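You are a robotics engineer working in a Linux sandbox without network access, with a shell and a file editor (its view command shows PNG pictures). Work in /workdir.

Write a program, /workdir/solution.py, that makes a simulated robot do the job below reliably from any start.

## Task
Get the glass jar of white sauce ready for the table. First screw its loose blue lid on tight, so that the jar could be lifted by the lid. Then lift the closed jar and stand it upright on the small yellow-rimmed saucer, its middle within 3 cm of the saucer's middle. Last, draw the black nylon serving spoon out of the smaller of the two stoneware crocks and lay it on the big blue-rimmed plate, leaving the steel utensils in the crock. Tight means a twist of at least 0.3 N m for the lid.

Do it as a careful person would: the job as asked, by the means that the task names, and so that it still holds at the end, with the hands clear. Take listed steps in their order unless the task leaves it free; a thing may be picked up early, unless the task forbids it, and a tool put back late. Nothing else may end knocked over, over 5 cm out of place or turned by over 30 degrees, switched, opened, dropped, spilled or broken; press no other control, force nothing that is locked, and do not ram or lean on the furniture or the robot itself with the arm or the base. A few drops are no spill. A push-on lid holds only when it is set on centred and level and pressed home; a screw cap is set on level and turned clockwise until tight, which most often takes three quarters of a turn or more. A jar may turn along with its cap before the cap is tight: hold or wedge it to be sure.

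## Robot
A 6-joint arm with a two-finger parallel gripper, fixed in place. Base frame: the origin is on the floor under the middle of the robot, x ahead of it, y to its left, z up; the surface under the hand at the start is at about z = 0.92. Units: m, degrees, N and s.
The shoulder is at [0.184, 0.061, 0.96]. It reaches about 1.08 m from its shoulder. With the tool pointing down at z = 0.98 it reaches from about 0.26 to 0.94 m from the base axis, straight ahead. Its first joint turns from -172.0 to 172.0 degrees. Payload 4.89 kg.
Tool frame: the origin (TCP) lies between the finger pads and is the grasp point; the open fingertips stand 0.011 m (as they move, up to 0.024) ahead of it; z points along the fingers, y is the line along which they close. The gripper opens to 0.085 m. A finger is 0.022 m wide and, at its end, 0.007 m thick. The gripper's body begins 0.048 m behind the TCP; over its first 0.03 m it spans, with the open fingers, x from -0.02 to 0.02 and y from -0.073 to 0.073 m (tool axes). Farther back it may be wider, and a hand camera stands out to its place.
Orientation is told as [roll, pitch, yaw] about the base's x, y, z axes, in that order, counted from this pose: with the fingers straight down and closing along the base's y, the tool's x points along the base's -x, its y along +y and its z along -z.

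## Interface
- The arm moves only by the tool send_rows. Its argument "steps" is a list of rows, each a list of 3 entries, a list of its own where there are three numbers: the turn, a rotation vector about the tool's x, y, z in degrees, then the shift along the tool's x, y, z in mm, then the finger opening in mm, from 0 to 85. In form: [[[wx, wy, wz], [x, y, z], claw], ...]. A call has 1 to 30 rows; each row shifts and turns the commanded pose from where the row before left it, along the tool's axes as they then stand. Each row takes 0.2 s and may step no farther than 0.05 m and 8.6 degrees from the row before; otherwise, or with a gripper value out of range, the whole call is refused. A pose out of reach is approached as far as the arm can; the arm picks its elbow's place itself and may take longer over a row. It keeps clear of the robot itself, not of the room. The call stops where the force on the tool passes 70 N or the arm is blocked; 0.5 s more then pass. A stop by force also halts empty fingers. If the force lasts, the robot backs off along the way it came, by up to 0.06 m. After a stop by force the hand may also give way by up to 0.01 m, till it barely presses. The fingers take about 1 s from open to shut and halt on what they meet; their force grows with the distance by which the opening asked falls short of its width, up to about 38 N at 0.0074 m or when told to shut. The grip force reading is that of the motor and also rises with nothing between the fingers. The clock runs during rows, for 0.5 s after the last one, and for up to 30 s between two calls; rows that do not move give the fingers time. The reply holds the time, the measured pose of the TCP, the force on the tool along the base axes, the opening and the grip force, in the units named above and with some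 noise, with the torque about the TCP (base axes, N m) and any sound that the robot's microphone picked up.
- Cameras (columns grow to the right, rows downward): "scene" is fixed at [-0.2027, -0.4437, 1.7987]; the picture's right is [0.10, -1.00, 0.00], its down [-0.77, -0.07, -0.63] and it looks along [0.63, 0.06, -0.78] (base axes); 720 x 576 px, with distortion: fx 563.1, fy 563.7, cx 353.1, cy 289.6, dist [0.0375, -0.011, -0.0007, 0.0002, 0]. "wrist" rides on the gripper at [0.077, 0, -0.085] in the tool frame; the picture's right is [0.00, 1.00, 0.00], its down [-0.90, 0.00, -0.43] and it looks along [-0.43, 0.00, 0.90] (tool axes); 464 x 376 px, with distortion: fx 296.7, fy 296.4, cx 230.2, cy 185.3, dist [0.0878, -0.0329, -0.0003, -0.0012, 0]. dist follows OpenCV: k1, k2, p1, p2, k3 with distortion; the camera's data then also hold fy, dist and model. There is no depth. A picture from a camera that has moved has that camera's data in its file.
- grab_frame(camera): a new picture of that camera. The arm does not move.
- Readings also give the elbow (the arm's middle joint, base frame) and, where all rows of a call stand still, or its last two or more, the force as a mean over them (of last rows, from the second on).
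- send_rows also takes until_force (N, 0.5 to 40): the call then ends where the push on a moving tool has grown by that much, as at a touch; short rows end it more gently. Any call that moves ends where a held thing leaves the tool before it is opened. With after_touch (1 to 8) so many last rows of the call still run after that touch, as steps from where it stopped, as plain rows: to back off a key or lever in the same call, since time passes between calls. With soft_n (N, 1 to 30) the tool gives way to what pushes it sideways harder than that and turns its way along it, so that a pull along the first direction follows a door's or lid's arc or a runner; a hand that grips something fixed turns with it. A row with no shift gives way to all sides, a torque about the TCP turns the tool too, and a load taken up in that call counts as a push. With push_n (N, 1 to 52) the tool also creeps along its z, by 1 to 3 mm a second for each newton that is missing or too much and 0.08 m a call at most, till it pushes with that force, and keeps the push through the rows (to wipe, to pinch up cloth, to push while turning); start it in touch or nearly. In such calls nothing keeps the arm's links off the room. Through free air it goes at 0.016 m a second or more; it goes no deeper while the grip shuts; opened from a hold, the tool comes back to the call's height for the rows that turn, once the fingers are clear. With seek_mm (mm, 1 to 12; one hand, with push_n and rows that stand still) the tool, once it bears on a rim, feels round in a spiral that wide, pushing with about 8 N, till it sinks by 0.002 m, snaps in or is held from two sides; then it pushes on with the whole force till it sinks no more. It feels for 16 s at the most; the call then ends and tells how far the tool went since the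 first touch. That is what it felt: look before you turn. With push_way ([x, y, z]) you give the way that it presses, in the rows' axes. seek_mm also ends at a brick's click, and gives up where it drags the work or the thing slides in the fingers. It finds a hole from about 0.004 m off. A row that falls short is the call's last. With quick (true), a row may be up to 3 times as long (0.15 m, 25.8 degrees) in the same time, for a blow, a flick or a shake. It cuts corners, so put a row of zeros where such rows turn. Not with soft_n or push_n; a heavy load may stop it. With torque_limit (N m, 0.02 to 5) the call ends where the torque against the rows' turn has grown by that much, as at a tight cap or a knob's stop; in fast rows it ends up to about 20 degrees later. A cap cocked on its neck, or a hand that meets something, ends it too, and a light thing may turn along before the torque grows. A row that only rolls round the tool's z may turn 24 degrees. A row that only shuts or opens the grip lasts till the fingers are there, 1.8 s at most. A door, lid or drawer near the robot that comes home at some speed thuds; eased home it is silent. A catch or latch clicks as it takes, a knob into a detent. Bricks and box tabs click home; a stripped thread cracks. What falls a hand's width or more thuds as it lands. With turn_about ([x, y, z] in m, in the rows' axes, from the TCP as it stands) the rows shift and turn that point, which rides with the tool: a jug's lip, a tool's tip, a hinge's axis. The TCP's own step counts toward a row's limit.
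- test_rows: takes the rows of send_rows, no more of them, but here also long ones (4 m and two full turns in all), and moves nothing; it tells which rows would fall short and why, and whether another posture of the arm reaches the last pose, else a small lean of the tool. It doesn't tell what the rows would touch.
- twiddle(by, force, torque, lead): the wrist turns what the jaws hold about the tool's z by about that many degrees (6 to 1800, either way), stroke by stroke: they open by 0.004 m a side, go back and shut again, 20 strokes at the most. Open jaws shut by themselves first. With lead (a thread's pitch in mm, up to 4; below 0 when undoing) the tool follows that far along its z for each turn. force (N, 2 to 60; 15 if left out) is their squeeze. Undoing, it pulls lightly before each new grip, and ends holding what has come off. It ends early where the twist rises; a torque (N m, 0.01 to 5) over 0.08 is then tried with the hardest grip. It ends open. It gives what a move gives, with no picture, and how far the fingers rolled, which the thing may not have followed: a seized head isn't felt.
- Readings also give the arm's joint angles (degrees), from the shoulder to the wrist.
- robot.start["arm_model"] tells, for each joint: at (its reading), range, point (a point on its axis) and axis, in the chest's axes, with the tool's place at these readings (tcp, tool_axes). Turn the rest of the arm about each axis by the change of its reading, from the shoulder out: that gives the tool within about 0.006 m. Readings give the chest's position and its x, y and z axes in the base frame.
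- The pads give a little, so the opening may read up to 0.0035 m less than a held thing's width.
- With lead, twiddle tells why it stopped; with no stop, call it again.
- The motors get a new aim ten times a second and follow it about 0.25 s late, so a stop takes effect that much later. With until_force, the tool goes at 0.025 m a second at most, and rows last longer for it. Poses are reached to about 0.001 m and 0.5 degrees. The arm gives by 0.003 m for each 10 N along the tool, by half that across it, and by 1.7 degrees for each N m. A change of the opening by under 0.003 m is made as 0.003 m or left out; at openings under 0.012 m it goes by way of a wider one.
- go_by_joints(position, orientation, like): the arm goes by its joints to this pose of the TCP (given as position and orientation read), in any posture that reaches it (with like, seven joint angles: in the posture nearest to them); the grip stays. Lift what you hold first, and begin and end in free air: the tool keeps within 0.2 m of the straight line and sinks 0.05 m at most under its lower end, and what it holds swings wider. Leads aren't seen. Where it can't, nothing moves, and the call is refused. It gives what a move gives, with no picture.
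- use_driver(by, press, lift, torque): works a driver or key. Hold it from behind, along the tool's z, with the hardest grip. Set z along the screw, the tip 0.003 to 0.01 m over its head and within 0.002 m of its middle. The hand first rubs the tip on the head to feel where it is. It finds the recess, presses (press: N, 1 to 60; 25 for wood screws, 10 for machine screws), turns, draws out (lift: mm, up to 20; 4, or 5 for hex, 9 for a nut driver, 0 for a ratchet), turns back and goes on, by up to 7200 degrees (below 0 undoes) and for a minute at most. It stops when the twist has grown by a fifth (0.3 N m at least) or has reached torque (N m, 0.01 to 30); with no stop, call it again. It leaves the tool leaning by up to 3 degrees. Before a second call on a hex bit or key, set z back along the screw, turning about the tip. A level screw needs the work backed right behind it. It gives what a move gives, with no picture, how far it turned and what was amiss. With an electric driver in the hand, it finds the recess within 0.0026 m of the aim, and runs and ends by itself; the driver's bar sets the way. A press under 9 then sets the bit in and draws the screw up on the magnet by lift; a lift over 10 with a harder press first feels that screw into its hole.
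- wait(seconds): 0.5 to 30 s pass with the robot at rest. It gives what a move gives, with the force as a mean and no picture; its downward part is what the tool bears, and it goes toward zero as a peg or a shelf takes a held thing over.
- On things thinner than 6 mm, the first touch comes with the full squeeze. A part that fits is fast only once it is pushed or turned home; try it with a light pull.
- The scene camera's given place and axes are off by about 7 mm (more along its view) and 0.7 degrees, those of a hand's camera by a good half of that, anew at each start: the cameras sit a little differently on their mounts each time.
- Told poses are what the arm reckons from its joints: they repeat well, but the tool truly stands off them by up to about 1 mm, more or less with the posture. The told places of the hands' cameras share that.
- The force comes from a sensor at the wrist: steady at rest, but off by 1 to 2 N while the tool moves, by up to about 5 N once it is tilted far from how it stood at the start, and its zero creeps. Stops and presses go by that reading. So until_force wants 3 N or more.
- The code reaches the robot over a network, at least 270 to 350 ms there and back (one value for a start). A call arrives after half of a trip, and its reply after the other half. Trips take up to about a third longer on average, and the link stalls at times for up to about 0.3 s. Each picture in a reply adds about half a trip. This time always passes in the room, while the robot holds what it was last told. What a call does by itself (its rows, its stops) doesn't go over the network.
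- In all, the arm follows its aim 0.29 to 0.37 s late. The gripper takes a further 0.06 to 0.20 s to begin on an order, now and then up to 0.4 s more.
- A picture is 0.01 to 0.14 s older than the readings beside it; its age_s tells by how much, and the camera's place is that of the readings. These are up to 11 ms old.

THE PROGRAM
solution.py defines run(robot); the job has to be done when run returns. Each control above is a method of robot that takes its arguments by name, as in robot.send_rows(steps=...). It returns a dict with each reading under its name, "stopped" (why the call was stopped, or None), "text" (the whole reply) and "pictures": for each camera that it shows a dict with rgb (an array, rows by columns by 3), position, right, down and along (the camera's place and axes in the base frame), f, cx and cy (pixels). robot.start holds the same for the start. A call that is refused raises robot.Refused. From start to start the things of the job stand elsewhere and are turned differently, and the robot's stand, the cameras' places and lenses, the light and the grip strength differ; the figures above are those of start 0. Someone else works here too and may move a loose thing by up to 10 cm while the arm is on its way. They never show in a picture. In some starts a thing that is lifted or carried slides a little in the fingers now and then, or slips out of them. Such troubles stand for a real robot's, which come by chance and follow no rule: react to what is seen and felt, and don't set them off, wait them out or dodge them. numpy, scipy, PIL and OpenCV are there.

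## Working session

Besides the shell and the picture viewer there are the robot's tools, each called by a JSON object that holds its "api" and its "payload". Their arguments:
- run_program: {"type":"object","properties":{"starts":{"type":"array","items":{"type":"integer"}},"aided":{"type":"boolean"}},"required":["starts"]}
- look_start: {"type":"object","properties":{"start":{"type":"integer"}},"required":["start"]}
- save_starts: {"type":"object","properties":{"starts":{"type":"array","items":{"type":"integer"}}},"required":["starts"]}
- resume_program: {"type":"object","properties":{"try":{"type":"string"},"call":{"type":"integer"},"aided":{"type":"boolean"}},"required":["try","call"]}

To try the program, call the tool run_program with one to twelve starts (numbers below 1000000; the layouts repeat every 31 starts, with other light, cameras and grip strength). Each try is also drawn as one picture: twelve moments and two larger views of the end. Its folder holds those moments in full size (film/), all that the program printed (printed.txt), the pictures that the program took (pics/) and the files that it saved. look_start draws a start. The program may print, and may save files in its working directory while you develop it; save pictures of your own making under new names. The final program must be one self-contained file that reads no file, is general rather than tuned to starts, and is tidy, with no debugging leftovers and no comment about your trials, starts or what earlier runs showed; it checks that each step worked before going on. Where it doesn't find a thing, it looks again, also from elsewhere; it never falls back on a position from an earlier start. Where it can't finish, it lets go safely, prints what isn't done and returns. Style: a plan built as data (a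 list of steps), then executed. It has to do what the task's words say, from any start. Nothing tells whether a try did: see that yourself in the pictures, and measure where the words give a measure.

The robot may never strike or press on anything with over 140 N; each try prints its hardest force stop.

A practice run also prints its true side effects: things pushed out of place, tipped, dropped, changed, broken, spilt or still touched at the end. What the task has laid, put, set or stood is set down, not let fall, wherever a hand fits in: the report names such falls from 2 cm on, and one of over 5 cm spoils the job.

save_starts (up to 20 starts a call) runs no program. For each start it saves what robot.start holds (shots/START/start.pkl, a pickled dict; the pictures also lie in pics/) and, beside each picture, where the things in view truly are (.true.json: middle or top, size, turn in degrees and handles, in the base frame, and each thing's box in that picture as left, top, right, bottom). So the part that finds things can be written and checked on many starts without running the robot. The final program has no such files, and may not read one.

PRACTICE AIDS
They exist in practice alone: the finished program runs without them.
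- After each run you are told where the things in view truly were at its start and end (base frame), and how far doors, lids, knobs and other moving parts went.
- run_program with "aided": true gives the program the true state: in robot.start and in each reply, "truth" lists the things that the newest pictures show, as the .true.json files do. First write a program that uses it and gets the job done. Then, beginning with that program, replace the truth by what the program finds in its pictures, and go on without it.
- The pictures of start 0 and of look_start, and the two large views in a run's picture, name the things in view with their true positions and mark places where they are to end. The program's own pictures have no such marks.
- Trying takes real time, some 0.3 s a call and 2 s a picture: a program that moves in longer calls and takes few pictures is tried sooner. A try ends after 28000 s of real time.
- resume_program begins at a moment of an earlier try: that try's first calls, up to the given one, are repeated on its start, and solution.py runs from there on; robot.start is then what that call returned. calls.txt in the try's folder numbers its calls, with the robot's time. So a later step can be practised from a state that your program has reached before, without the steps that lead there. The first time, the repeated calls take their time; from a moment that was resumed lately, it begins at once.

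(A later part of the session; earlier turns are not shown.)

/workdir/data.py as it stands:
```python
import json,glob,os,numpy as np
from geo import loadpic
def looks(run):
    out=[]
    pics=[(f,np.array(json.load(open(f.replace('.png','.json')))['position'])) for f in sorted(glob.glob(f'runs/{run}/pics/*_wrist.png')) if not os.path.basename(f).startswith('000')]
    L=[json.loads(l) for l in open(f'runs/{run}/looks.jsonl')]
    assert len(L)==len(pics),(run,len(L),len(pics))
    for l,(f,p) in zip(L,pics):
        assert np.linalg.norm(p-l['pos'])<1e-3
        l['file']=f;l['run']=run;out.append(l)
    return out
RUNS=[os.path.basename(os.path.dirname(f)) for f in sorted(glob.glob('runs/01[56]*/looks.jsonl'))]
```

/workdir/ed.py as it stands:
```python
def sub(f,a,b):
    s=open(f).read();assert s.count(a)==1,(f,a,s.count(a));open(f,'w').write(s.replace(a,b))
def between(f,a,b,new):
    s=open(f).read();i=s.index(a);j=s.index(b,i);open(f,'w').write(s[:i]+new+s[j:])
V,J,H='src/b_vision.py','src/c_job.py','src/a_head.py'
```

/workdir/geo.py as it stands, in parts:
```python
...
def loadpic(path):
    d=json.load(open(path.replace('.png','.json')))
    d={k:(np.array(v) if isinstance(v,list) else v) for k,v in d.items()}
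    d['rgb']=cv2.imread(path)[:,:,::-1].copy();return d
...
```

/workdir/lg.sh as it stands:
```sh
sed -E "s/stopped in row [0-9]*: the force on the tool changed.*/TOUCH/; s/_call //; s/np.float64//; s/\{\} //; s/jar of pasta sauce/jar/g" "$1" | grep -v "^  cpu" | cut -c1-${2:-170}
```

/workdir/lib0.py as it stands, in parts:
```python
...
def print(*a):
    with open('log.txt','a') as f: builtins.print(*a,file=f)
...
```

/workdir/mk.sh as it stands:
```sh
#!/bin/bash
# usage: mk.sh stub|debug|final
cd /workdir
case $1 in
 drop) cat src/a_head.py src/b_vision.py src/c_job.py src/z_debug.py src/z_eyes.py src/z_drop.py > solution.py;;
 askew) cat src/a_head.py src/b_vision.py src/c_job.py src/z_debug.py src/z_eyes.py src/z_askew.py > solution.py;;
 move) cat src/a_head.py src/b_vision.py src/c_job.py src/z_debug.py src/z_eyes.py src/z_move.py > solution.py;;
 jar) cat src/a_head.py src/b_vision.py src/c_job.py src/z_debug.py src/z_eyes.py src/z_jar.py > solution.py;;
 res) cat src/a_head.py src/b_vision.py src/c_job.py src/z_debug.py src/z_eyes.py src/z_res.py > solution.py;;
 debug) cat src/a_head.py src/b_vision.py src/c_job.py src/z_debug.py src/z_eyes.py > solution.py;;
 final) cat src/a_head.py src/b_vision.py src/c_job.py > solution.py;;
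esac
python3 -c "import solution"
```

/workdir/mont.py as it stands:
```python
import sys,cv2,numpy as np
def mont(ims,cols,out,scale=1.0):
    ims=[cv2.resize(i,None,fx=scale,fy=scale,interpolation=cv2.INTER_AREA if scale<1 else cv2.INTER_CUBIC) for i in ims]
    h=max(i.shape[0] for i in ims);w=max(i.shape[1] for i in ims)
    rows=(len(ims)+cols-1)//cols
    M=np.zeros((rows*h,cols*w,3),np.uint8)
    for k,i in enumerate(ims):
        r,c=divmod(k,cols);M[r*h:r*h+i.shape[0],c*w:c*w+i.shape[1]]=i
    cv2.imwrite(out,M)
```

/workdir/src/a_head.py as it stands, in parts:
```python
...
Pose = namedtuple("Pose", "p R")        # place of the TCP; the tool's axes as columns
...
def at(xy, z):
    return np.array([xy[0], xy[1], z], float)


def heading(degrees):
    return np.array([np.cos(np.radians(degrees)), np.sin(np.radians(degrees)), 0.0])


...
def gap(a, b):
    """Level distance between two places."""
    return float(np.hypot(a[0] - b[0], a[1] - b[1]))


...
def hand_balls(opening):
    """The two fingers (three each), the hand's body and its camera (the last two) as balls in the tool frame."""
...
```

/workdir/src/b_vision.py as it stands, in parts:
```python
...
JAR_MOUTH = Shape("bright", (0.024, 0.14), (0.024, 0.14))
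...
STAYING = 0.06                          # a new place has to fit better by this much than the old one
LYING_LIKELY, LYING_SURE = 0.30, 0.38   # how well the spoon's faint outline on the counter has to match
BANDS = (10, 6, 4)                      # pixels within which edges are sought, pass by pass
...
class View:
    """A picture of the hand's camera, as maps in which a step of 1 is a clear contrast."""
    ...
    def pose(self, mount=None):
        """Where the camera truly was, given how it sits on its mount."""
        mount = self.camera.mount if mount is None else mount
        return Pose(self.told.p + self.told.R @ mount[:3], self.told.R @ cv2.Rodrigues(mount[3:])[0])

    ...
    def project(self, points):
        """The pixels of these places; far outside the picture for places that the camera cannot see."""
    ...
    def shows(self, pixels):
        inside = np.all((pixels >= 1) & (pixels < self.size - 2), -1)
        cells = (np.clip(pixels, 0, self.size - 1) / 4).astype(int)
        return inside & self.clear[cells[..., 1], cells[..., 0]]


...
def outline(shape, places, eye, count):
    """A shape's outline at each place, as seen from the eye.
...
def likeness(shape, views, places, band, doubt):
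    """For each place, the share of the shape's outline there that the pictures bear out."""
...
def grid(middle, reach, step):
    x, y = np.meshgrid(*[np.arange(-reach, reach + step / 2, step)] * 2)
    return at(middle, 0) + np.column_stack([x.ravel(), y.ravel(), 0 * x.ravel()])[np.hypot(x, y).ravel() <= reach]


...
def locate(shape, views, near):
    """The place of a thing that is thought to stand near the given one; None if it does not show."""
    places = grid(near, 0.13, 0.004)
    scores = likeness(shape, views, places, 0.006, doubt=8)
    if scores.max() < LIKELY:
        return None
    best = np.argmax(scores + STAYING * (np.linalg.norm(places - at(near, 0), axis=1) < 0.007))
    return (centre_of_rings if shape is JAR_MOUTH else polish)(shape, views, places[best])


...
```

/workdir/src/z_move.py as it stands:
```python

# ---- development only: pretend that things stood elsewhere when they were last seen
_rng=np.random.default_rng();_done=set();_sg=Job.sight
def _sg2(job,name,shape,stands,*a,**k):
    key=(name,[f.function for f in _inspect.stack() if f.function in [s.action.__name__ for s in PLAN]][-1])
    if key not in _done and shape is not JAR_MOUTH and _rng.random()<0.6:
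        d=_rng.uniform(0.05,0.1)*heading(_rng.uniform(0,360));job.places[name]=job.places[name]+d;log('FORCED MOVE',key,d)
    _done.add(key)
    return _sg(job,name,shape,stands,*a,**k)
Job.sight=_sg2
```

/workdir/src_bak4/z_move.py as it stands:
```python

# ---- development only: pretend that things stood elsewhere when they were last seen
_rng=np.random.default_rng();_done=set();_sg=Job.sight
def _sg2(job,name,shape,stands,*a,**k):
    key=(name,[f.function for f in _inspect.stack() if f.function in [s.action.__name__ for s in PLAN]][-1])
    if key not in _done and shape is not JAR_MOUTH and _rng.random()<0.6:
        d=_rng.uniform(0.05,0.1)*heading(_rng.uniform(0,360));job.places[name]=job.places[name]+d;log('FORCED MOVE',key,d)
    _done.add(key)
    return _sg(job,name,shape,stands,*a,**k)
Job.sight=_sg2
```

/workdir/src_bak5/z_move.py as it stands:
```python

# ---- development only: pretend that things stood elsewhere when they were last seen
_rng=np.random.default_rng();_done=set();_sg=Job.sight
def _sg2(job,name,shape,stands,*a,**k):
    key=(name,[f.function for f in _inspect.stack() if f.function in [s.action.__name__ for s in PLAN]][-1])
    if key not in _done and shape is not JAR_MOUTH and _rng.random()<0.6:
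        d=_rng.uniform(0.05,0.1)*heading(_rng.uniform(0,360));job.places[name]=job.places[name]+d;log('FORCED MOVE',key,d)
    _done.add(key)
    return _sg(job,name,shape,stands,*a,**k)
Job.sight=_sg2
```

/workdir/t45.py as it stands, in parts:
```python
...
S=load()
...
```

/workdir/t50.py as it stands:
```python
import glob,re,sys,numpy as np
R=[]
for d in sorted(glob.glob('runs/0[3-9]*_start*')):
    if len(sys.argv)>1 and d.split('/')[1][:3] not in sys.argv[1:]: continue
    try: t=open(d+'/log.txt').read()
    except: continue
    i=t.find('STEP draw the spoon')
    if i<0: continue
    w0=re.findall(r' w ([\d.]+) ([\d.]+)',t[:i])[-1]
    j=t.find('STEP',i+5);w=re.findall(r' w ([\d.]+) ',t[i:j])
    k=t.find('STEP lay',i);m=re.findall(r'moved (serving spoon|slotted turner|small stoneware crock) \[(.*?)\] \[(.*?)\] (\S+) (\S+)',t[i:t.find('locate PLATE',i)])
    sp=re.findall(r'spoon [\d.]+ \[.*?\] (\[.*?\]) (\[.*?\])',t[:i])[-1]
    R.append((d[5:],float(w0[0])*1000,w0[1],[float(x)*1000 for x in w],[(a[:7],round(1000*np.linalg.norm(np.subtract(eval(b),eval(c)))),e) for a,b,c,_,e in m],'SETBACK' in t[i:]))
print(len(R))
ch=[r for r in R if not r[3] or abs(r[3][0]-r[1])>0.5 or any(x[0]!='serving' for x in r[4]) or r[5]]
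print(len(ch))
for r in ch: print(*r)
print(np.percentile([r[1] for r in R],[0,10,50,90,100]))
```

{"api": "run_program", "payload": {"starts": [2046,2047,2048,2049,2050,2051,2052,2053,2054,2055,2056,2057], "aided": true}}

```text
start 2046: the program ran to its end; ended at 477 s after 293 calls; force stops 0; side effects: none; picture: runs/063_start2046/film.png
truly, at the start (base frame, m): jar of pasta sauce middle [0.452, -0.564, 0.999], turned 55.0 degrees; saucer middle [0.288, -0.747, 0.929], turned -70.0 degrees; serving spoon middle [0.614, -0.696, 1.077], turned -130.0 degrees; dinner plate middle [0.471, -0.221, 0.932], turned -176.0 degrees; lid middle [0.185, -0.452, 0.927], turned 135.0 degrees
truly, at the end (base frame, m): jar of pasta sauce middle [0.288, -0.748, 1.006], turned 23.0 degrees; saucer middle [0.288, -0.747, 0.929], turned -70.0 degrees; serving spoon middle [0.443, -0.209, 0.948], turned -24.0 degrees; dinner plate middle [0.471, -0.221, 0.932], turned -176.0 degrees; spatula middle [0.785, -0.519, 1.07], turned 29.0 degrees; slotted turner middle [0.74, -0.576, 1.091], turned -153.0 degrees; slotted turner middle [0.6, -0.646, 1.073], turned 116.0 degrees; big stoneware crock middle [0.769, -0.55, 1.023], turned 135.0 degrees; serving spoon middle [0.646, -0.654, 1.064], turned 0.0 degrees
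truly, parts that move: blind cord pull turns from -1 (shut) to 40 (open) degrees: 0 at the start, 0 to 0 on the way, 0 at the end; hot tap turns from 0 (shut) to 80 (open) degrees: 0 at the start, 0 to 0 on the way, 0 at the end
pick up the lid: the held thing slipped out of the fingers
Done: the closed jar stands on the saucer and the black spoon lies on the plate.

start 2047: the program ran to its end; ended at 288 s after 169 calls; force stops 0; side effects: none; picture: runs/063_start2047/film.png
truly, at the start (base frame, m): jar of pasta sauce middle [0.487, -0.445, 0.999], turned 16.0 degrees; saucer middle [0.231, -0.539, 0.929], turned -92.0 degrees; serving spoon middle [0.685, -0.696, 1.077], turned -130.0 degrees; dinner plate middle [0.669, -0.208, 0.932], turned 135.0 degrees
truly, at the end (base frame, m): jar of pasta sauce middle [0.23, -0.54, 1.006], turned -23.0 degrees; saucer middle [0.231, -0.539, 0.929], turned -92.0 degrees; serving spoon middle [0.637, -0.192, 0.948], turned 1.0 degrees; dinner plate middle [0.669, -0.208, 0.932], turned 135.0 degrees; spatula middle [0.855, -0.519, 1.07], turned 29.0 degrees; slotted turner middle [0.81, -0.576, 1.091], turned -153.0 degrees; big stoneware crock middle [0.84, -0.55, 1.023], turned 135.0 degrees; slotted turner middle [0.671, -0.646, 1.073], turned 116.0 degrees; serving spoon middle [0.717, -0.654, 1.064], turned 0.0 degrees
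truly, parts that move: sink-side top drawer slides from 0 (shut) to 420 (open) mm: 0 at the start, 0 to 0 on the way, 0 at the end; blind cord pull turns from -1 (shut) to 40 (open) degrees: 0 at the start, 0 to 0 on the way, 0 at the end
Done: the closed jar stands on the saucer and the black spoon lies on the plate.

start 2048: the program ran to its end; ended at 298 s after 196 calls; force stops 0; side effects: none; picture: runs/063_start2048/film.png
truly, at the start (base frame, m): jar of pasta sauce middle [0.401, -0.542, 0.999], turned -15.0 degrees; saucer middle [0.162, -0.757, 0.93], turned 136.0 degrees; serving spoon middle [0.649, -0.661, 1.077], turned -130.0 degrees; dinner plate middle [0.508, -0.233, 0.932], turned -21.0 degrees; lid middle [0.156, -0.48, 0.927], turned 135.0 degrees
truly, at the end (base frame, m): jar of pasta sauce middle [0.16, -0.758, 1.007], turned -53.0 degrees; saucer middle [0.162, -0.757, 0.93], turned 136.0 degrees; serving spoon middle [0.48, -0.223, 0.948], turned -23.0 degrees; dinner plate middle [0.508, -0.233, 0.932], turned -21.0 degrees; spatula middle [0.82, -0.484, 1.07], turned 29.0 degrees; slotted turner middle [0.777, -0.545, 1.092], turned -151.0 degrees; slotted turner middle [0.636, -0.611, 1.073], turned 116.0 degrees; big stoneware crock middle [0.805, -0.515, 1.023], turned 135.0 degrees; serving spoon middle [0.681, -0.618, 1.064], turned 1.0 degrees; small stoneware crock middle [0.659, -0.631, 1.016], turned 135.0 degrees
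truly, parts that move: blind cord pull turns from -1 (shut) to 40 (open) degrees: 0 at the start, 0 to 0 on the way, 0 at the end
Done: the closed jar stands on the saucer and the black spoon lies on the plate.

start 2049: the program ran to its end; ended at 293 s after 187 calls; force stops 0; side effects: none; picture: runs/063_start2049/film.png
truly, at the start (base frame, m): jar of pasta sauce middle [0.333, -0.466, 0.999], turned -122.0 degrees; saucer middle [0.132, -0.674, 0.929], turned 74.0 degrees; serving spoon middle [0.614, -0.626, 1.077], turned -130.0 degrees; dinner plate middle [0.518, -0.199, 0.932], turned 51.0 degrees; lid middle [0.225, -0.341, 0.927], turned 135.0 degrees; slotted turner middle [0.6, -0.576, 1.073], turned 117.0 degrees
truly, at the end (base frame, m): jar of pasta sauce middle [0.132, -0.675, 1.006], turned -160.0 degrees; saucer middle [0.132, -0.674, 0.929], turned 73.0 degrees; serving spoon middle [0.494, -0.186, 0.948], turned -29.0 degrees; dinner plate middle [0.518, -0.199, 0.932], turned 51.0 degrees; spatula middle [0.784, -0.449, 1.07], turned 29.0 degrees; slotted turner middle [0.74, -0.506, 1.092], turned -153.0 degrees; slotted turner middle [0.6, -0.575, 1.073], turned 116.0 degrees; big stoneware crock middle [0.769, -0.479, 1.023], turned 135.0 degrees; serving spoon middle [0.645, -0.58, 1.064], turned 3.0 degrees; small stoneware crock middle [0.624, -0.595, 1.016], turned 135.0 degrees
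truly, parts that move: sink-side top drawer slides from 0 (shut) to 420 (open) mm: 0 at the start, 0 to 0 on the way, 0 at the end
Done: the closed jar stands on the saucer and the black spoon lies on the plate.

start 2050: the program ran to its end; ended at 311 s after 232 calls; force stops 0; side effects: none; picture: runs/063_start2050/film.png
truly, at the start (base frame, m): jar of pasta sauce middle [0.371, -0.627, 0.999], turned -21.0 degrees; saucer middle [0.258, -0.781, 0.929], turned -124.0 degrees; serving spoon middle [0.685, -0.696, 1.077], turned -130.0 degrees; dinner plate middle [0.506, -0.397, 0.932], turned 62.0 degrees
truly, at the end (base frame, m): jar of pasta sauce middle [0.258, -0.78, 1.006], turned -52.0 degrees; saucer middle [0.258, -0.781, 0.929], turned -124.0 degrees; serving spoon middle [0.485, -0.369, 0.948], turned -57.0 degrees; dinner plate middle [0.506, -0.397, 0.932], turned 62.0 degrees; slotted turner middle [0.671, -0.646, 1.073], turned 116.0 degrees; serving spoon middle [0.717, -0.654, 1.064], turned 0.0 degrees; slotted turner middle [0.811, -0.577, 1.091], turned -152.0 degrees; small stoneware crock middle [0.694, -0.666, 1.016], turned 135.0 degrees; spatula middle [0.855, -0.519, 1.07], turned 29.0 degrees; big stoneware crock middle [0.84, -0.55, 1.023], turned 135.0 degrees; poppy mug middle [0.719, -0.697, 1.473], turned -135.0 degrees; poppy mug middle [0.824, -0.591, 1.473], turned -133.0 degrees
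truly, parts that move: sink-side top drawer slides from 0 (shut) to 420 (open) mm: 0 at the start, 0 to 0 on the way, 0 at the end; blind cord pull turns from -1 (shut) to 40 (open) degrees: 0 at the start, 0 to 0 on the way, 0 at the end; hot tap turns from 0 (shut) to 80 (open) degrees: 0 at the start, 0 to 0 on the way, 0 at the end; tap spout turns from -45 (shut) to 45 (open) degrees: 0 at the start, 0 to 0 on the way, 0 at the end
Done: the closed jar stands on the saucer and the black spoon lies on the plate.

start 2051: the program ran to its end; ended at 297 s after 186 calls; force stops 0; side effects: none; picture: runs/063_start2051/film.png
truly, at the start (base frame, m): jar of pasta sauce middle [0.485, -0.597, 0.999], turned 127.0 degrees; saucer middle [0.236, -0.683, 0.929], turned 176.0 degrees; serving spoon middle [0.685, -0.696, 1.077], turned -130.0 degrees; dinner plate middle [0.591, -0.27, 0.932], turned -164.0 degrees; lid middle [0.257, -0.45, 0.927], turned 135.0 degrees
truly, at the end (base frame, m): jar of pasta sauce middle [0.237, -0.683, 1.006], turned 62.0 degrees; saucer middle [0.236, -0.683, 0.929], turned 176.0 degrees; serving spoon middle [0.569, -0.252, 0.948], turned -31.0 degrees; dinner plate middle [0.591, -0.27, 0.932], turned -164.0 degrees; spatula middle [0.855, -0.519, 1.07], turned 29.0 degrees; slotted turner middle [0.81, -0.574, 1.09], turned -153.0 degrees; slotted turner middle [0.67, -0.646, 1.073], turned 116.0 degrees; big stoneware crock middle [0.84, -0.55, 1.023], turned 135.0 degrees; serving spoon middle [0.718, -0.656, 1.064], turned -1.0 degrees; small stoneware crock middle [0.694, -0.666, 1.016], turned 135.0 degrees; poppy mug middle [0.824, -0.591, 1.473], turned -133.0 degrees
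truly, parts that move: sink-side top drawer slides from 0 (shut) to 420 (open) mm: 0 at the start, 0 to 0 on the way, 0 at the end
Done: the closed jar stands on the saucer and the black spoon lies on the plate.

start 2052: the program ran to its end; ended at 315 s after 193 calls; force stops 0; side effects: none; picture: runs/063_start2052/film.png
truly, at the start (base frame, m): jar of pasta sauce middle [0.453, -0.373, 0.999], turned -92.0 degrees; saucer middle [0.185, -0.516, 0.929], turned -62.0 degrees; serving spoon middle [0.685, -0.626, 1.077], turned -130.0 degrees; dinner plate middle [0.544, -0.137, 0.932], turned 133.0 degrees; lid middle [0.277, -0.359, 0.927], turned 135.0 degrees
truly, at the end (base frame, m): jar of pasta sauce middle [0.185, -0.515, 1.006], turned -153.0 degrees; saucer middle [0.185, -0.516, 0.929], turned -62.0 degrees; serving spoon middle [0.511, -0.128, 0.948], turned -14.0 degrees; dinner plate middle [0.544, -0.137, 0.932], turned 133.0 degrees; spatula middle [0.855, -0.449, 1.07], turned 29.0 degrees; slotted turner middle [0.809, -0.502, 1.09], turned -154.0 degrees; big stoneware crock middle [0.84, -0.479, 1.023], turned 135.0 degrees; slotted turner middle [0.671, -0.576, 1.073], turned 116.0 degrees
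truly, parts that move: sink-side top drawer slides from 0 (shut) to 420 (open) mm: 0 at the start, 0 to 0 on the way, 0 at the end
lift the jar: the held thing slipped out of the fingers
Done: the closed jar stands on the saucer and the black spoon lies on the plate.

start 2053: the program ran to its end; ended at 288 s after 158 calls; force stops 0; side effects: none; picture: runs/063_start2053/film.png
truly, at the start (base frame, m): jar of pasta sauce middle [0.418, -0.441, 0.999], turned 106.0 degrees; saucer middle [0.392, -0.617, 0.929], turned 49.0 degrees; serving spoon middle [0.649, -0.59, 1.077], turned -130.0 degrees; dinner plate middle [0.643, -0.092, 0.932], turned 135.0 degrees; lid middle [0.325, -0.24, 0.927], turned 135.0 degrees
truly, at the end (base frame, m): jar of pasta sauce middle [0.393, -0.617, 1.006], turned 79.0 degrees; saucer middle [0.392, -0.617, 0.929], turned 49.0 degrees; serving spoon middle [0.617, -0.076, 0.948], turned -15.0 degrees; dinner plate middle [0.644, -0.092, 0.932], turned 135.0 degrees; spatula middle [0.82, -0.413, 1.07], turned 29.0 degrees; slotted turner middle [0.774, -0.468, 1.092], turned -154.0 degrees; big stoneware crock middle [0.805, -0.444, 1.023], turned 135.0 degrees; slotted turner middle [0.636, -0.54, 1.073], turned 116.0 degrees; serving spoon middle [0.68, -0.544, 1.065], turned 3.0 degrees
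truly, parts that move: sink-side top drawer slides from 0 (shut) to 420 (open) mm: 0 at the start, 0 to 0 on the way, 0 at the end
Done: the closed jar stands on the saucer and the black spoon lies on the plate.

start 2054: the program ran to its end; ended at 314 s after 220 calls; force stops 0; side effects: none; picture: runs/063_start2054/film.png
truly, at the start (base frame, m): jar of pasta sauce middle [0.317, -0.489, 0.999], turned 5.0 degrees; saucer middle [0.048, -0.564, 0.929], turned -95.0 degrees; serving spoon middle [0.614, -0.626, 1.077], turned -130.0 degrees; dinner plate middle [0.576, -0.16, 0.932], turned 135.0 degrees; lid middle [0.257, -0.308, 0.927], turned 135.0 degrees; slotted turner middle [0.6, -0.576, 1.073], turned 117.0 degrees
truly, at the end (base frame, m): jar of pasta sauce middle [0.048, -0.564, 1.006], turned -38.0 degrees; saucer middle [0.048, -0.564, 0.929], turned -95.0 degrees; serving spoon middle [0.556, -0.15, 0.948], turned -24.0 degrees; dinner plate middle [0.576, -0.16, 0.932], turned 135.0 degrees; spatula middle [0.785, -0.449, 1.07], turned 29.0 degrees; slotted turner middle [0.741, -0.507, 1.092], turned -152.0 degrees; big stoneware crock middle [0.769, -0.479, 1.023], turned 135.0 degrees; slotted turner middle [0.6, -0.575, 1.073], turned 116.0 degrees; serving spoon middle [0.645, -0.581, 1.064], turned 2.0 degrees; small stoneware crock middle [0.624, -0.595, 1.016], turned 135.0 degrees
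truly, parts that move: sink-side top drawer slides from 0 (shut) to 420 (open) mm: 0 at the start, 0 to 0 on the way, 0 at the end; blind cord pull turns from -1 (shut) to 40 (open) degrees: 0 at the start, 0 to 0 on the way, 0 at the end
set the lid on the jar: the jar has been moved
Done: the closed jar stands on the saucer and the black spoon lies on the plate.

start 2055: the program ran to its end; ended at 314 s after 217 calls; force stops 0; side effects: none; picture: runs/063_start2055/film.png
truly, at the start (base frame, m): jar of pasta sauce middle [0.508, -0.392, 0.999], turned 2.0 degrees; saucer middle [0.095, -0.531, 0.929], turned -87.0 degrees; serving spoon middle [0.649, -0.661, 1.077], turned -130.0 degrees; dinner plate middle [0.61, -0.197, 0.932], turned 135.0 degrees; lid middle [0.291, -0.345, 0.927], turned 135.0 degrees
truly, at the end (base frame, m): jar of pasta sauce middle [0.094, -0.53, 1.006], turned -56.0 degrees; saucer middle [0.095, -0.531, 0.929], turned -87.0 degrees; serving spoon middle [0.586, -0.176, 0.948], turned -24.0 degrees; dinner plate middle [0.61, -0.197, 0.932], turned 135.0 degrees; spatula middle [0.82, -0.484, 1.07], turned 29.0 degrees; slotted turner middle [0.775, -0.54, 1.091], turned -153.0 degrees; big stoneware crock middle [0.805, -0.515, 1.023], turned 135.0 degrees; slotted turner middle [0.635, -0.611, 1.073], turned 116.0 degrees; small stoneware crock middle [0.659, -0.631, 1.016], turned 135.0 degrees
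truly, parts that move: sink-side top drawer slides from 0 (shut) to 420 (open) mm: 0 at the start, 0 to 0 on the way, 0 at the end
Done: the closed jar stands on the saucer and the black spoon lies on the plate.

start 2056: the program ran to its end; ended at 346 s after 214 calls; force stops 0; side effects: none; picture: runs/063_start2056/film.png
truly, at the start (base frame, m): jar of pasta sauce middle [0.444, -0.573, 0.999], turned -122.0 degrees; saucer middle [0.236, -0.703, 0.929], turned 17.0 degrees; serving spoon middle [0.72, -0.661, 1.077], turned -130.0 degrees; dinner plate middle [0.529, -0.371, 0.932], turned 39.0 degrees; lid middle [0.285, -0.469, 0.927], turned 135.0 degrees
truly, at the end (base frame, m): jar of pasta sauce middle [0.237, -0.704, 1.006], turned -155.0 degrees; saucer middle [0.236, -0.703, 0.929], turned 17.0 degrees; serving spoon middle [0.509, -0.346, 0.947], turned -53.0 degrees; dinner plate middle [0.529, -0.371, 0.932], turned 39.0 degrees; slotted turner middle [0.706, -0.611, 1.073], turned 116.0 degrees; serving spoon middle [0.753, -0.619, 1.064], turned 0.0 degrees; slotted turner middle [0.846, -0.542, 1.091], turned -152.0 degrees; small stoneware crock middle [0.73, -0.631, 1.016], turned 135.0 degrees; spatula middle [0.891, -0.484, 1.07], turned 29.0 degrees; big stoneware crock middle [0.875, -0.515, 1.023], turned 135.0 degrees; poppy mug middle [0.755, -0.662, 1.473], turned -135.0 degrees
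truly, parts that move: sink-side top drawer slides from 0 (shut) to 420 (open) mm: 0 at the start, 0 to 0 on the way, 0 at the end; blind cord pull turns from -1 (shut) to 40 (open) degrees: 0 at the start, 0 to 0 on the way, 0 at the end
set the lid on the jar: the lid has slid in the fingers
Done: the closed jar stands on the saucer and the black spoon lies on the plate.

start 2057: the program ran to its end; ended at 289 s after 177 calls; force stops 0; side effects: none; picture: runs/063_start2057/film.png
truly, at the start (base frame, m): jar of pasta sauce middle [0.487, -0.45, 0.999], turned 6.0 degrees; saucer middle [0.366, -0.717, 0.929], turned 9.0 degrees; serving spoon middle [0.685, -0.626, 1.077], turned -130.0 degrees; dinner plate middle [0.573, -0.185, 0.932], turned -39.0 degrees
truly, at the end (base frame, m): jar of pasta sauce middle [0.367, -0.717, 1.006], turned -29.0 degrees; saucer middle [0.366, -0.717, 0.929], turned 9.0 degrees; serving spoon middle [0.547, -0.17, 0.948], turned -24.0 degrees; dinner plate middle [0.573, -0.185, 0.932], turned -39.0 degrees; spatula middle [0.855, -0.449, 1.07], turned 29.0 degrees; slotted turner middle [0.81, -0.505, 1.092], turned -153.0 degrees; slotted turner middle [0.671, -0.575, 1.073], turned 116.0 degrees; big stoneware crock middle [0.84, -0.479, 1.023], turned 135.0 degrees; serving spoon middle [0.715, -0.579, 1.065], turned 3.0 degrees; small stoneware crock middle [0.694, -0.595, 1.016], turned 135.0 degrees
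truly, parts that move: sink-side top drawer slides from 0 (shut) to 420 (open) mm: 0 at the start, 0 to 0 on the way, 0 at the end
Done: the closed jar stands on the saucer and the black spoon lies on the plate.
```

```bash
cd /workdir && python3 t50.py 063 | cut -c1-130; ./lg.sh runs/063_start2054/log.txt 130 | grep -B8 -A1 SETBACK; echo; ./lg.sh runs/063_start2056/log.txt 130 | grep -B18 -A1 SETBACK | grep -v "^    [0-9]"; echo; grep -h -A1 "look \['confirm', 'set_lid" runs/0[3-6]*/log.txt | grep locate | sed -E 's/.*JAR ([0-9.]+) .*err \[(.*)\]/\1 \2/' | awk '{e=sqrt($2*$2+$3*$3); printf "%d\n", e}' | sort -n | uniq -c | tr '\n' ';'
```

```text
12
9
063_start2046 4.3 17.6 [4.3, 4.3] [('serving', 519, '65'), ('slotted', 158, '58')] False
063_start2047 4.4 31.7 [4.4, 4.4] [('serving', 485, '113'), ('slotted', 157, '58')] False
063_start2049 3.3 39.2 [3.3, 3.3] [('serving', 451, '116'), ('slotted', 158, '60')] False
063_start2051 2.9 17.2 [2.9, 2.9] [('serving', 458, '114'), ('slotted', 158, '57')] False
063_start2052 4.8999999999999995 34.3 [4.8999999999999995, 4.6] [('serving', 525, '65'), ('slotted', 158, '57')] False
063_start2053 4.4 29.9 [4.4, 4.4] [('serving', 502, '115'), ('slotted', 158, '60')] False
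063_start2054 3.2 21.6 [2.7, 2.7] [('serving', 479, '114'), ('slotted', 158, '60')] False
063_start2055 4.4 36.9 [4.4, 4.4] [('serving', 482, '115'), ('slotted', 158, '58')] False
063_start2057 4.3 41.0 [4.3, 4.3] [('serving', 466, '115'), ('slotted', 157, '60')] False
[2.9 3.2 4.3 4.4 4.9]
     moved lid [0.341, -0.536, 1.144] [0.349, -0.537, 1.144] 124.0 10
  look ['sight', 'set_lid_on_jar', 'g']
      locate JAR_MOUTH 0.77 [ 0.3164 -0.4901] err [-0.6 -1.1]
      hold 0.85 [-0.7  0.1  2.9] err [-0.4 -0.4 -0. ]
    4 t 101.3 p [0.316, -0.4904, 1.1264] F [0.6, -0.6, 0.5] Tz 0.01 w 0.06 22.5 j7 -18.9
     moved lid [0.349, -0.537, 1.144] [0.316, -0.49, 1.123] 123.0 1
  look ['confirm', 'set_lid_on_jar', 'g']
      locate JAR 0.83 [ 0.3058 -0.4728] err [-11.2  16.2]
SETBACK Setback('the jar has been moved')
    1 t 103.1 p [0.3159, -0.4903, 1.1265] F [0.4, -0.6, 0.4] Tz 0.01 w 0.06 23.1 j7 -18.9

      locate JAR_MOUTH 0.76 [ 0.4439 -0.5735] err [-0.1 -0.5]
      hold 0.85 [-0.2 -0.5  7. ] err [-1.3 -0.8  0.1]
     moved lid [0.469, -0.622, 1.14] [0.444, -0.572, 1.112] 141.0 0
  look ['confirm', 'set_lid_on_jar', 'g']
      locate JAR 0.83 [ 0.4419 -0.5723] err [-2.1  0.7]
    {'until_force': 4} 16 t 98.8 p [0.4483, -0.5709, 1.0992] F [0.1, 0.0, 0.8] Tz 0.01 w 0.0595 18.5 j7 -2.5 TOUCH
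     moved lid [0.444, -0.572, 1.112] [0.448, -0.57, 1.085] 141.0 0
  look ['set_lid_on_jar', 'g', 'run']
      hold 0.84 [-0.1 -0.4  7.2] err [-1.1 -0.5 -0. ]
    {'until_force': 4} 10 t 102.6 p [0.4444, -0.5731, 1.099] F [-0.1, 0.1, 0.1] Tz 0.0 w 0.0595 18.3 j7 -2.8 TOUCH
    {'until_force': 4} 10 t 106.5 p [0.443, -0.5722, 1.0907] F [-0.4, 1.3, 0.1] Tz -0.02 w 0.0595 18.2 j7 -2.9 TOUCH
     moved lid [0.448, -0.57, 1.085] [0.444, -0.572, 1.079] 143.0 3
  look ['set_lid_on_jar', 'g', 'run']
      hold 0.75 [-6.2 -0.3  7.2] err [-5.9 -1.3  2.5]
SETBACK Setback('the lid has slid in the fingers')

     13 0;     27 1;     28 2;     25 3;      5 4;      3 5;      1 19;      1 24;
```

```bash
cd /workdir && cat > t51.py <<'EOF'
import sys,glob,types,numpy as np,cv2
from t45 import S
from data import looks
from geo import loadpic
from mont import mont
o=[]
for d in sorted(glob.glob('runs/0[3-6]*/looks.jsonl')):
    run=d.split('/')[1]
    try: ls=[l for l in looks(run) if l['stack'][:2]==['confirm','set_lid_on_jar'] and 'jar of pasta sauce' in l['truth']]
    except Exception: continue
    for l in ls:
        v=S.View(loadpic(l['file']),types.SimpleNamespace(mount=np.array(l['mount'])),S.Pose(np.array(l['p']),np.array(l['R'])),np.vstack([S.hand_balls(l['width'])[:-2],*l['load']]))
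        t=S.at(l['truth']['jar of pasta sauce']['centre'],0);P=S.grid(t,0.13,0.004);s=S.likeness(S.JAR,[v],P,0.006,8);d=np.linalg.norm(P-t,axis=1)
        rng=np.random.default_rng(0);mv=[]
        for _ in range(20):
            q=t+rng.uniform(0.02,0.1)*S.heading(rng.uniform(0,360));mv.append(s[np.linalg.norm(P-q,axis=1)<0.007].max())
        o.append((round(s[d>0.012].max()-s[d<0.007].max(),2),round(s[d<0.007].max(),2),run,l['file'],v,t,P[s.argmax()]))
o.sort(key=lambda x:-x[0]);print(len(o),[x[:3] for x in o[:10]],np.percentile([x[1] for x in o],[0,10,50]))
ims=[]
for x in o[:3]:
    im=cv2.imread(x[3]);v=x[4]
    for p,c in ((x[5],(0,255,0)),(x[6],(0,0,255))):
        a,out,r,cn=S.outline(S.JAR,p[None],v.pose().p,60);px=v.project(a+r[...,None]*out)[0]
        for q in px[cn[0]&v.shows(px)]: cv2.circle(im,tuple(int(k) for k in q),1,c,-1)
    ims.append(im)
mont(ims,3,'/tmp/m.png')
EOF
python3 t51.py
```

```text
101 [(np.float64(-0.12), np.float64(0.83), '063_start2056'), (np.float64(-0.16), np.float64(0.83), '031_start72'), (np.float64(-0.16), np.float64(0.84), '031_start72'), (np.float64(-0.17), np.float64(0.84), '035_start134'), (np.float64(-0.21), np.float64(0.84), '033_start103'), (np.float64(-0.21), np.float64(0.83), '063_start2056'), (np.float64(-0.22), np.float64(0.84), '030_start72'), (np.float64(-0.22), np.float64(0.84), '036_start130'), (np.float64(-0.24), np.float64(0.84), '031_start77'), (np.float64(-0.24), np.float64(0.84), '033_start108')] [0.72 0.83 0.84]
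```

View /tmp/m.png

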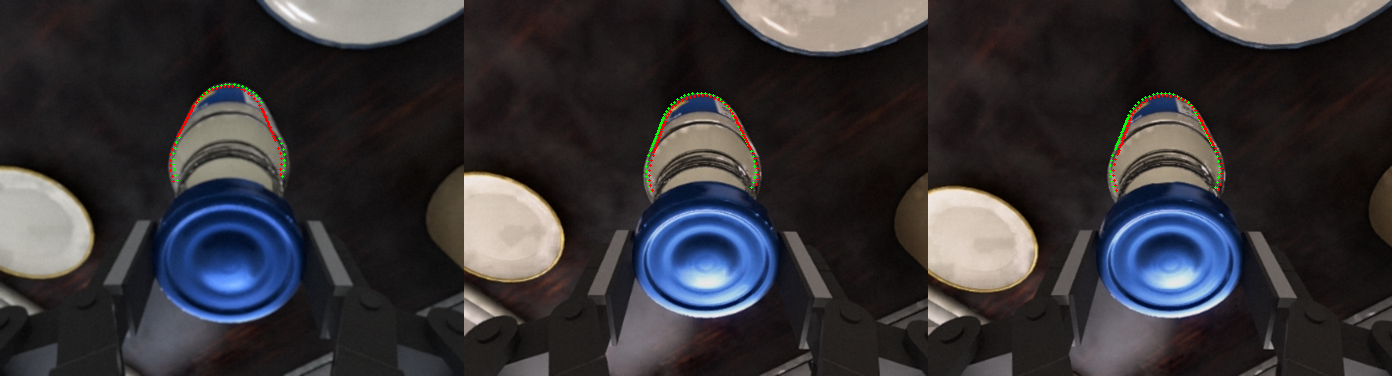

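```bash
cd /workdir && cat > /tmp/e6.py <<'EOF'
from ed import *
sub(V,'''    best = np.argmax(scores + STAYING * (np.linalg.norm(places - at(near, 0), axis=1) < 0.007))
    return (centre_of_rings if shape is JAR_MOUTH else polish)(shape, views, places[best])
''','''    rough = places[np.argmax(scores + STAYING * (np.linalg.norm(places - at(near, 0), axis=1) < 0.007))]
    fine = (centre_of_rings if shape is JAR_MOUTH else polish)(shape, views, rough)
    return rough if fine is not None and gap(fine, rough) > STRAYED else fine
''')
sub(V,'''LYING_LIKELY, LYING_SURE =''','''STRAYED = 0.012                         # a fine fit this far from the rough find has followed the wrong edges
LYING_LIKELY, LYING_SURE =''')
EOF
PYTHONPATH=. python3 /tmp/e6.py; cat > t52.py <<'EOF'
import sys,glob,types,numpy as np
from t45 import S
from data import looks
from geo import loadpic
e=[]
for d in sorted(glob.glob('runs/0[3-6]*/looks.jsonl')):
    run=d.split('/')[1]
    try: ls=[l for l in looks(run) if l['stack'][:2]==['confirm','set_lid_on_jar'] and 'jar of pasta sauce' in l['truth']]
    except Exception: continue
    for l in ls:
        v=S.View(loadpic(l['file']),types.SimpleNamespace(mount=np.array(l['mount'])),S.Pose(np.array(l['p']),np.array(l['R'])),np.vstack([S.hand_balls(l['width'])[:-2],*l['load']]))
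        t=S.at(l['truth']['jar of pasta sauce']['centre'],0)
        for off in ([-0.0006,-0.0011,0],[0.001,0,0],[0.03,0.04,0]):
            f=S.locate(S.JAR,[v],t+off);e.append((round(1000*S.gap(f,t),1) if f is not None else 99,run,off))
e.sort(key=lambda x:-x[0]);print(len(e),e[:6])
EOF
python3 t52.py; awk 'length>120' src/a_head.py src/b_vision.py src/c_job.py; ./lg.sh runs/063_start2056/log.txt 130 | sed -n '/SETBACK/,/STEP lift/p' | grep -v "^    [0-9]" | grep -v push_n | head -24
```

```text
303 [(5.5, '063_start2057', [-0.0006, -0.0011, 0]), (5.5, '063_start2057', [0.001, 0, 0]), (5.5, '063_start2057', [0.03, 0.04, 0]), (5.4, '036_start136', [-0.0006, -0.0011, 0]), (5.4, '036_start136', [0.001, 0, 0]), (5.4, '036_start136', [0.03, 0.04, 0])]
SETBACK Setback('the lid has slid in the fingers')
STEP set the lid on the jar
    approach option 1 of 36 cpu 0.2
     moved lid [0.444, -0.572, 1.079] [0.451, -0.633, 1.142] 123.0 7
  look ['sight', 'set_lid_on_jar', 'g']
      locate JAR 0.80 [ 0.4437 -0.5698] err [0.7 1.2]
    approach option 0 of 36 cpu 0.0
     moved lid [0.451, -0.633, 1.142] [0.45, -0.629, 1.142] 123.0 7
  look ['sight', 'set_lid_on_jar', 'g']
      locate JAR_MOUTH 0.75 [ 0.4433 -0.5732] err [ 0.3 -2.2]
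      hold 0.84 [ 0.6 -0.   0. ] err [ 0.7  0.3 -4.3]
     moved lid [0.45, -0.629, 1.142] [0.444, -0.574, 1.115] 123.0 3
  look ['confirm', 'set_lid_on_jar', 'g']
      locate JAR 0.79 [ 0.4419 -0.57  ] err [-1.1  1. ]
    {'until_force': 4} 19 t 123.8 p [0.4487, -0.5733, 1.0973] F [0.3, 0.0, 0.8] Tz 0.02 w 0.0595 18.3 j7 17.4 TOUCH
     moved lid [0.444, -0.574, 1.115] [0.449, -0.574, 1.086] 123.0 2
  look ['set_lid_on_jar', 'g', 'run']
      hold 0.84 [-1.2 -0.2  3.7] err [-0.5 -0.4 -0.6]
    {'until_force': 4} 11 t 127.7 p [0.4442, -0.5727, 1.0969] F [-0.1, 0.2, 0.3] Tz 0.0 w 0.0595 17.9 j7 17.1 TOUCH
    {'until_force': 4} 11 t 131.1 p [0.4422, -0.5709, 1.0959] F [-0.2, 0.2, -0.1] Tz -0.01 w 0.0595 18.3 j7 17.0 TOUCH
    {'until_force': 4} 11 t 134.4 p [0.443, -0.5739, 1.0961] F [-0.1, 0.3, 0.9] Tz -0.01 w 0.0595 18.2 j7 17.0 TOUCH
    {'until_force': 4} 11 t 137.6 p [0.445, -0.5704, 1.0965] F [-0.2, 0.3, 0.0] Tz 0.01 w 0.0595 18.3 j7 17.2 TOUCH
    {'until_force': 4} 11 t 140.9 p [0.4411, -0.5725, 1.0959] F [0.4, 0.3, 0.5] Tz 0.01 w 0.0595 17.9 j7 16.9 TOUCH
    {'until_force': 4} 11 t 144.1 p [0.4443, -0.5727, 1.0963] F [-0.1, 0.0, 1.1] Tz 0.0 w 0.0595 17.9 j7 17.1 TOUCH
```

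```bash
cd /workdir && ./mk.sh final && cp solution.py final_v5.py && grep -nE "open\(|truth|pickle|log\(" solution.py | grep -v "np.log\|lies_open\|into_open"; python3 - <<'EOF'
import ast,re
src=open('/workdir/solution.py').read();t=ast.parse(src)
names=[n.name for n in ast.walk(t) if isinstance(n,(ast.FunctionDef,ast.ClassDef))]+[x.id for n in t.body if isinstance(n,ast.Assign) for y in n.targets for x in ast.walk(y) if isinstance(x,ast.Name)]+[a.asname or a.name for n in t.body if isinstance(n,(ast.Import,ast.ImportFrom)) for a in n.names]
print([n for n in names if len(re.findall(r'\b'+re.escape(n)+r'\b',src))<2])
print(re.findall(r'\n{4,}',src).__len__(),'runs of >2 blank lines')
EOF
```

```text
[]
1 runs of >2 blank lines
```

```bash
cd /workdir && python3 - <<'EOF'
for f in ('src/a_head.py','src/b_vision.py'):
    s=open(f).read().rstrip('\n')+'\n';open(f,'w').write(s)
EOF
./mk.sh final && cp solution.py final_v5.py && python3 -c "
import re;s=open('/workdir/solution.py').read();print(len(re.findall(r'\n{4,}',s)),len(s.splitlines()),max(map(len,s.splitlines())))"; grep -n -B3 "^# ------" solution.py | head -40
```

```text
0 1544 119
15-from scipy.spatial.distance import cdist
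16-from scipy.spatial.transform import Rotation
17-
18:# ---------------------------------------------------------------- the things and the hand
--
68-    """The arm cannot get there without coming too near to something."""
69-
70-
71:# ---------------------------------------------------------------- geometry
--
196-    return np.column_stack([balls[:, :3] @ pose.R.T + pose.p, balls[:, 3]])
197-
198-
199:# ---------------------------------------------------------------- the arm
--
358-        self.aim = self.pose
359-
360-
361:# ---------------------------------------------------------------- seeing
--
755-        raise Setback("the views of the lid do not agree")
756-
757-
758:# ---------------------------------------------------------------- moving about the room
--
983-        return view, found
984-
985-
986:# ---------------------------------------------------------------- the steps
--
1462-        raise Setback("the spoon does not lie on the plate", resume=pick_up_fallen_spoon)
1463-
1464-
1465:# ---------------------------------------------------------------- the plan
```

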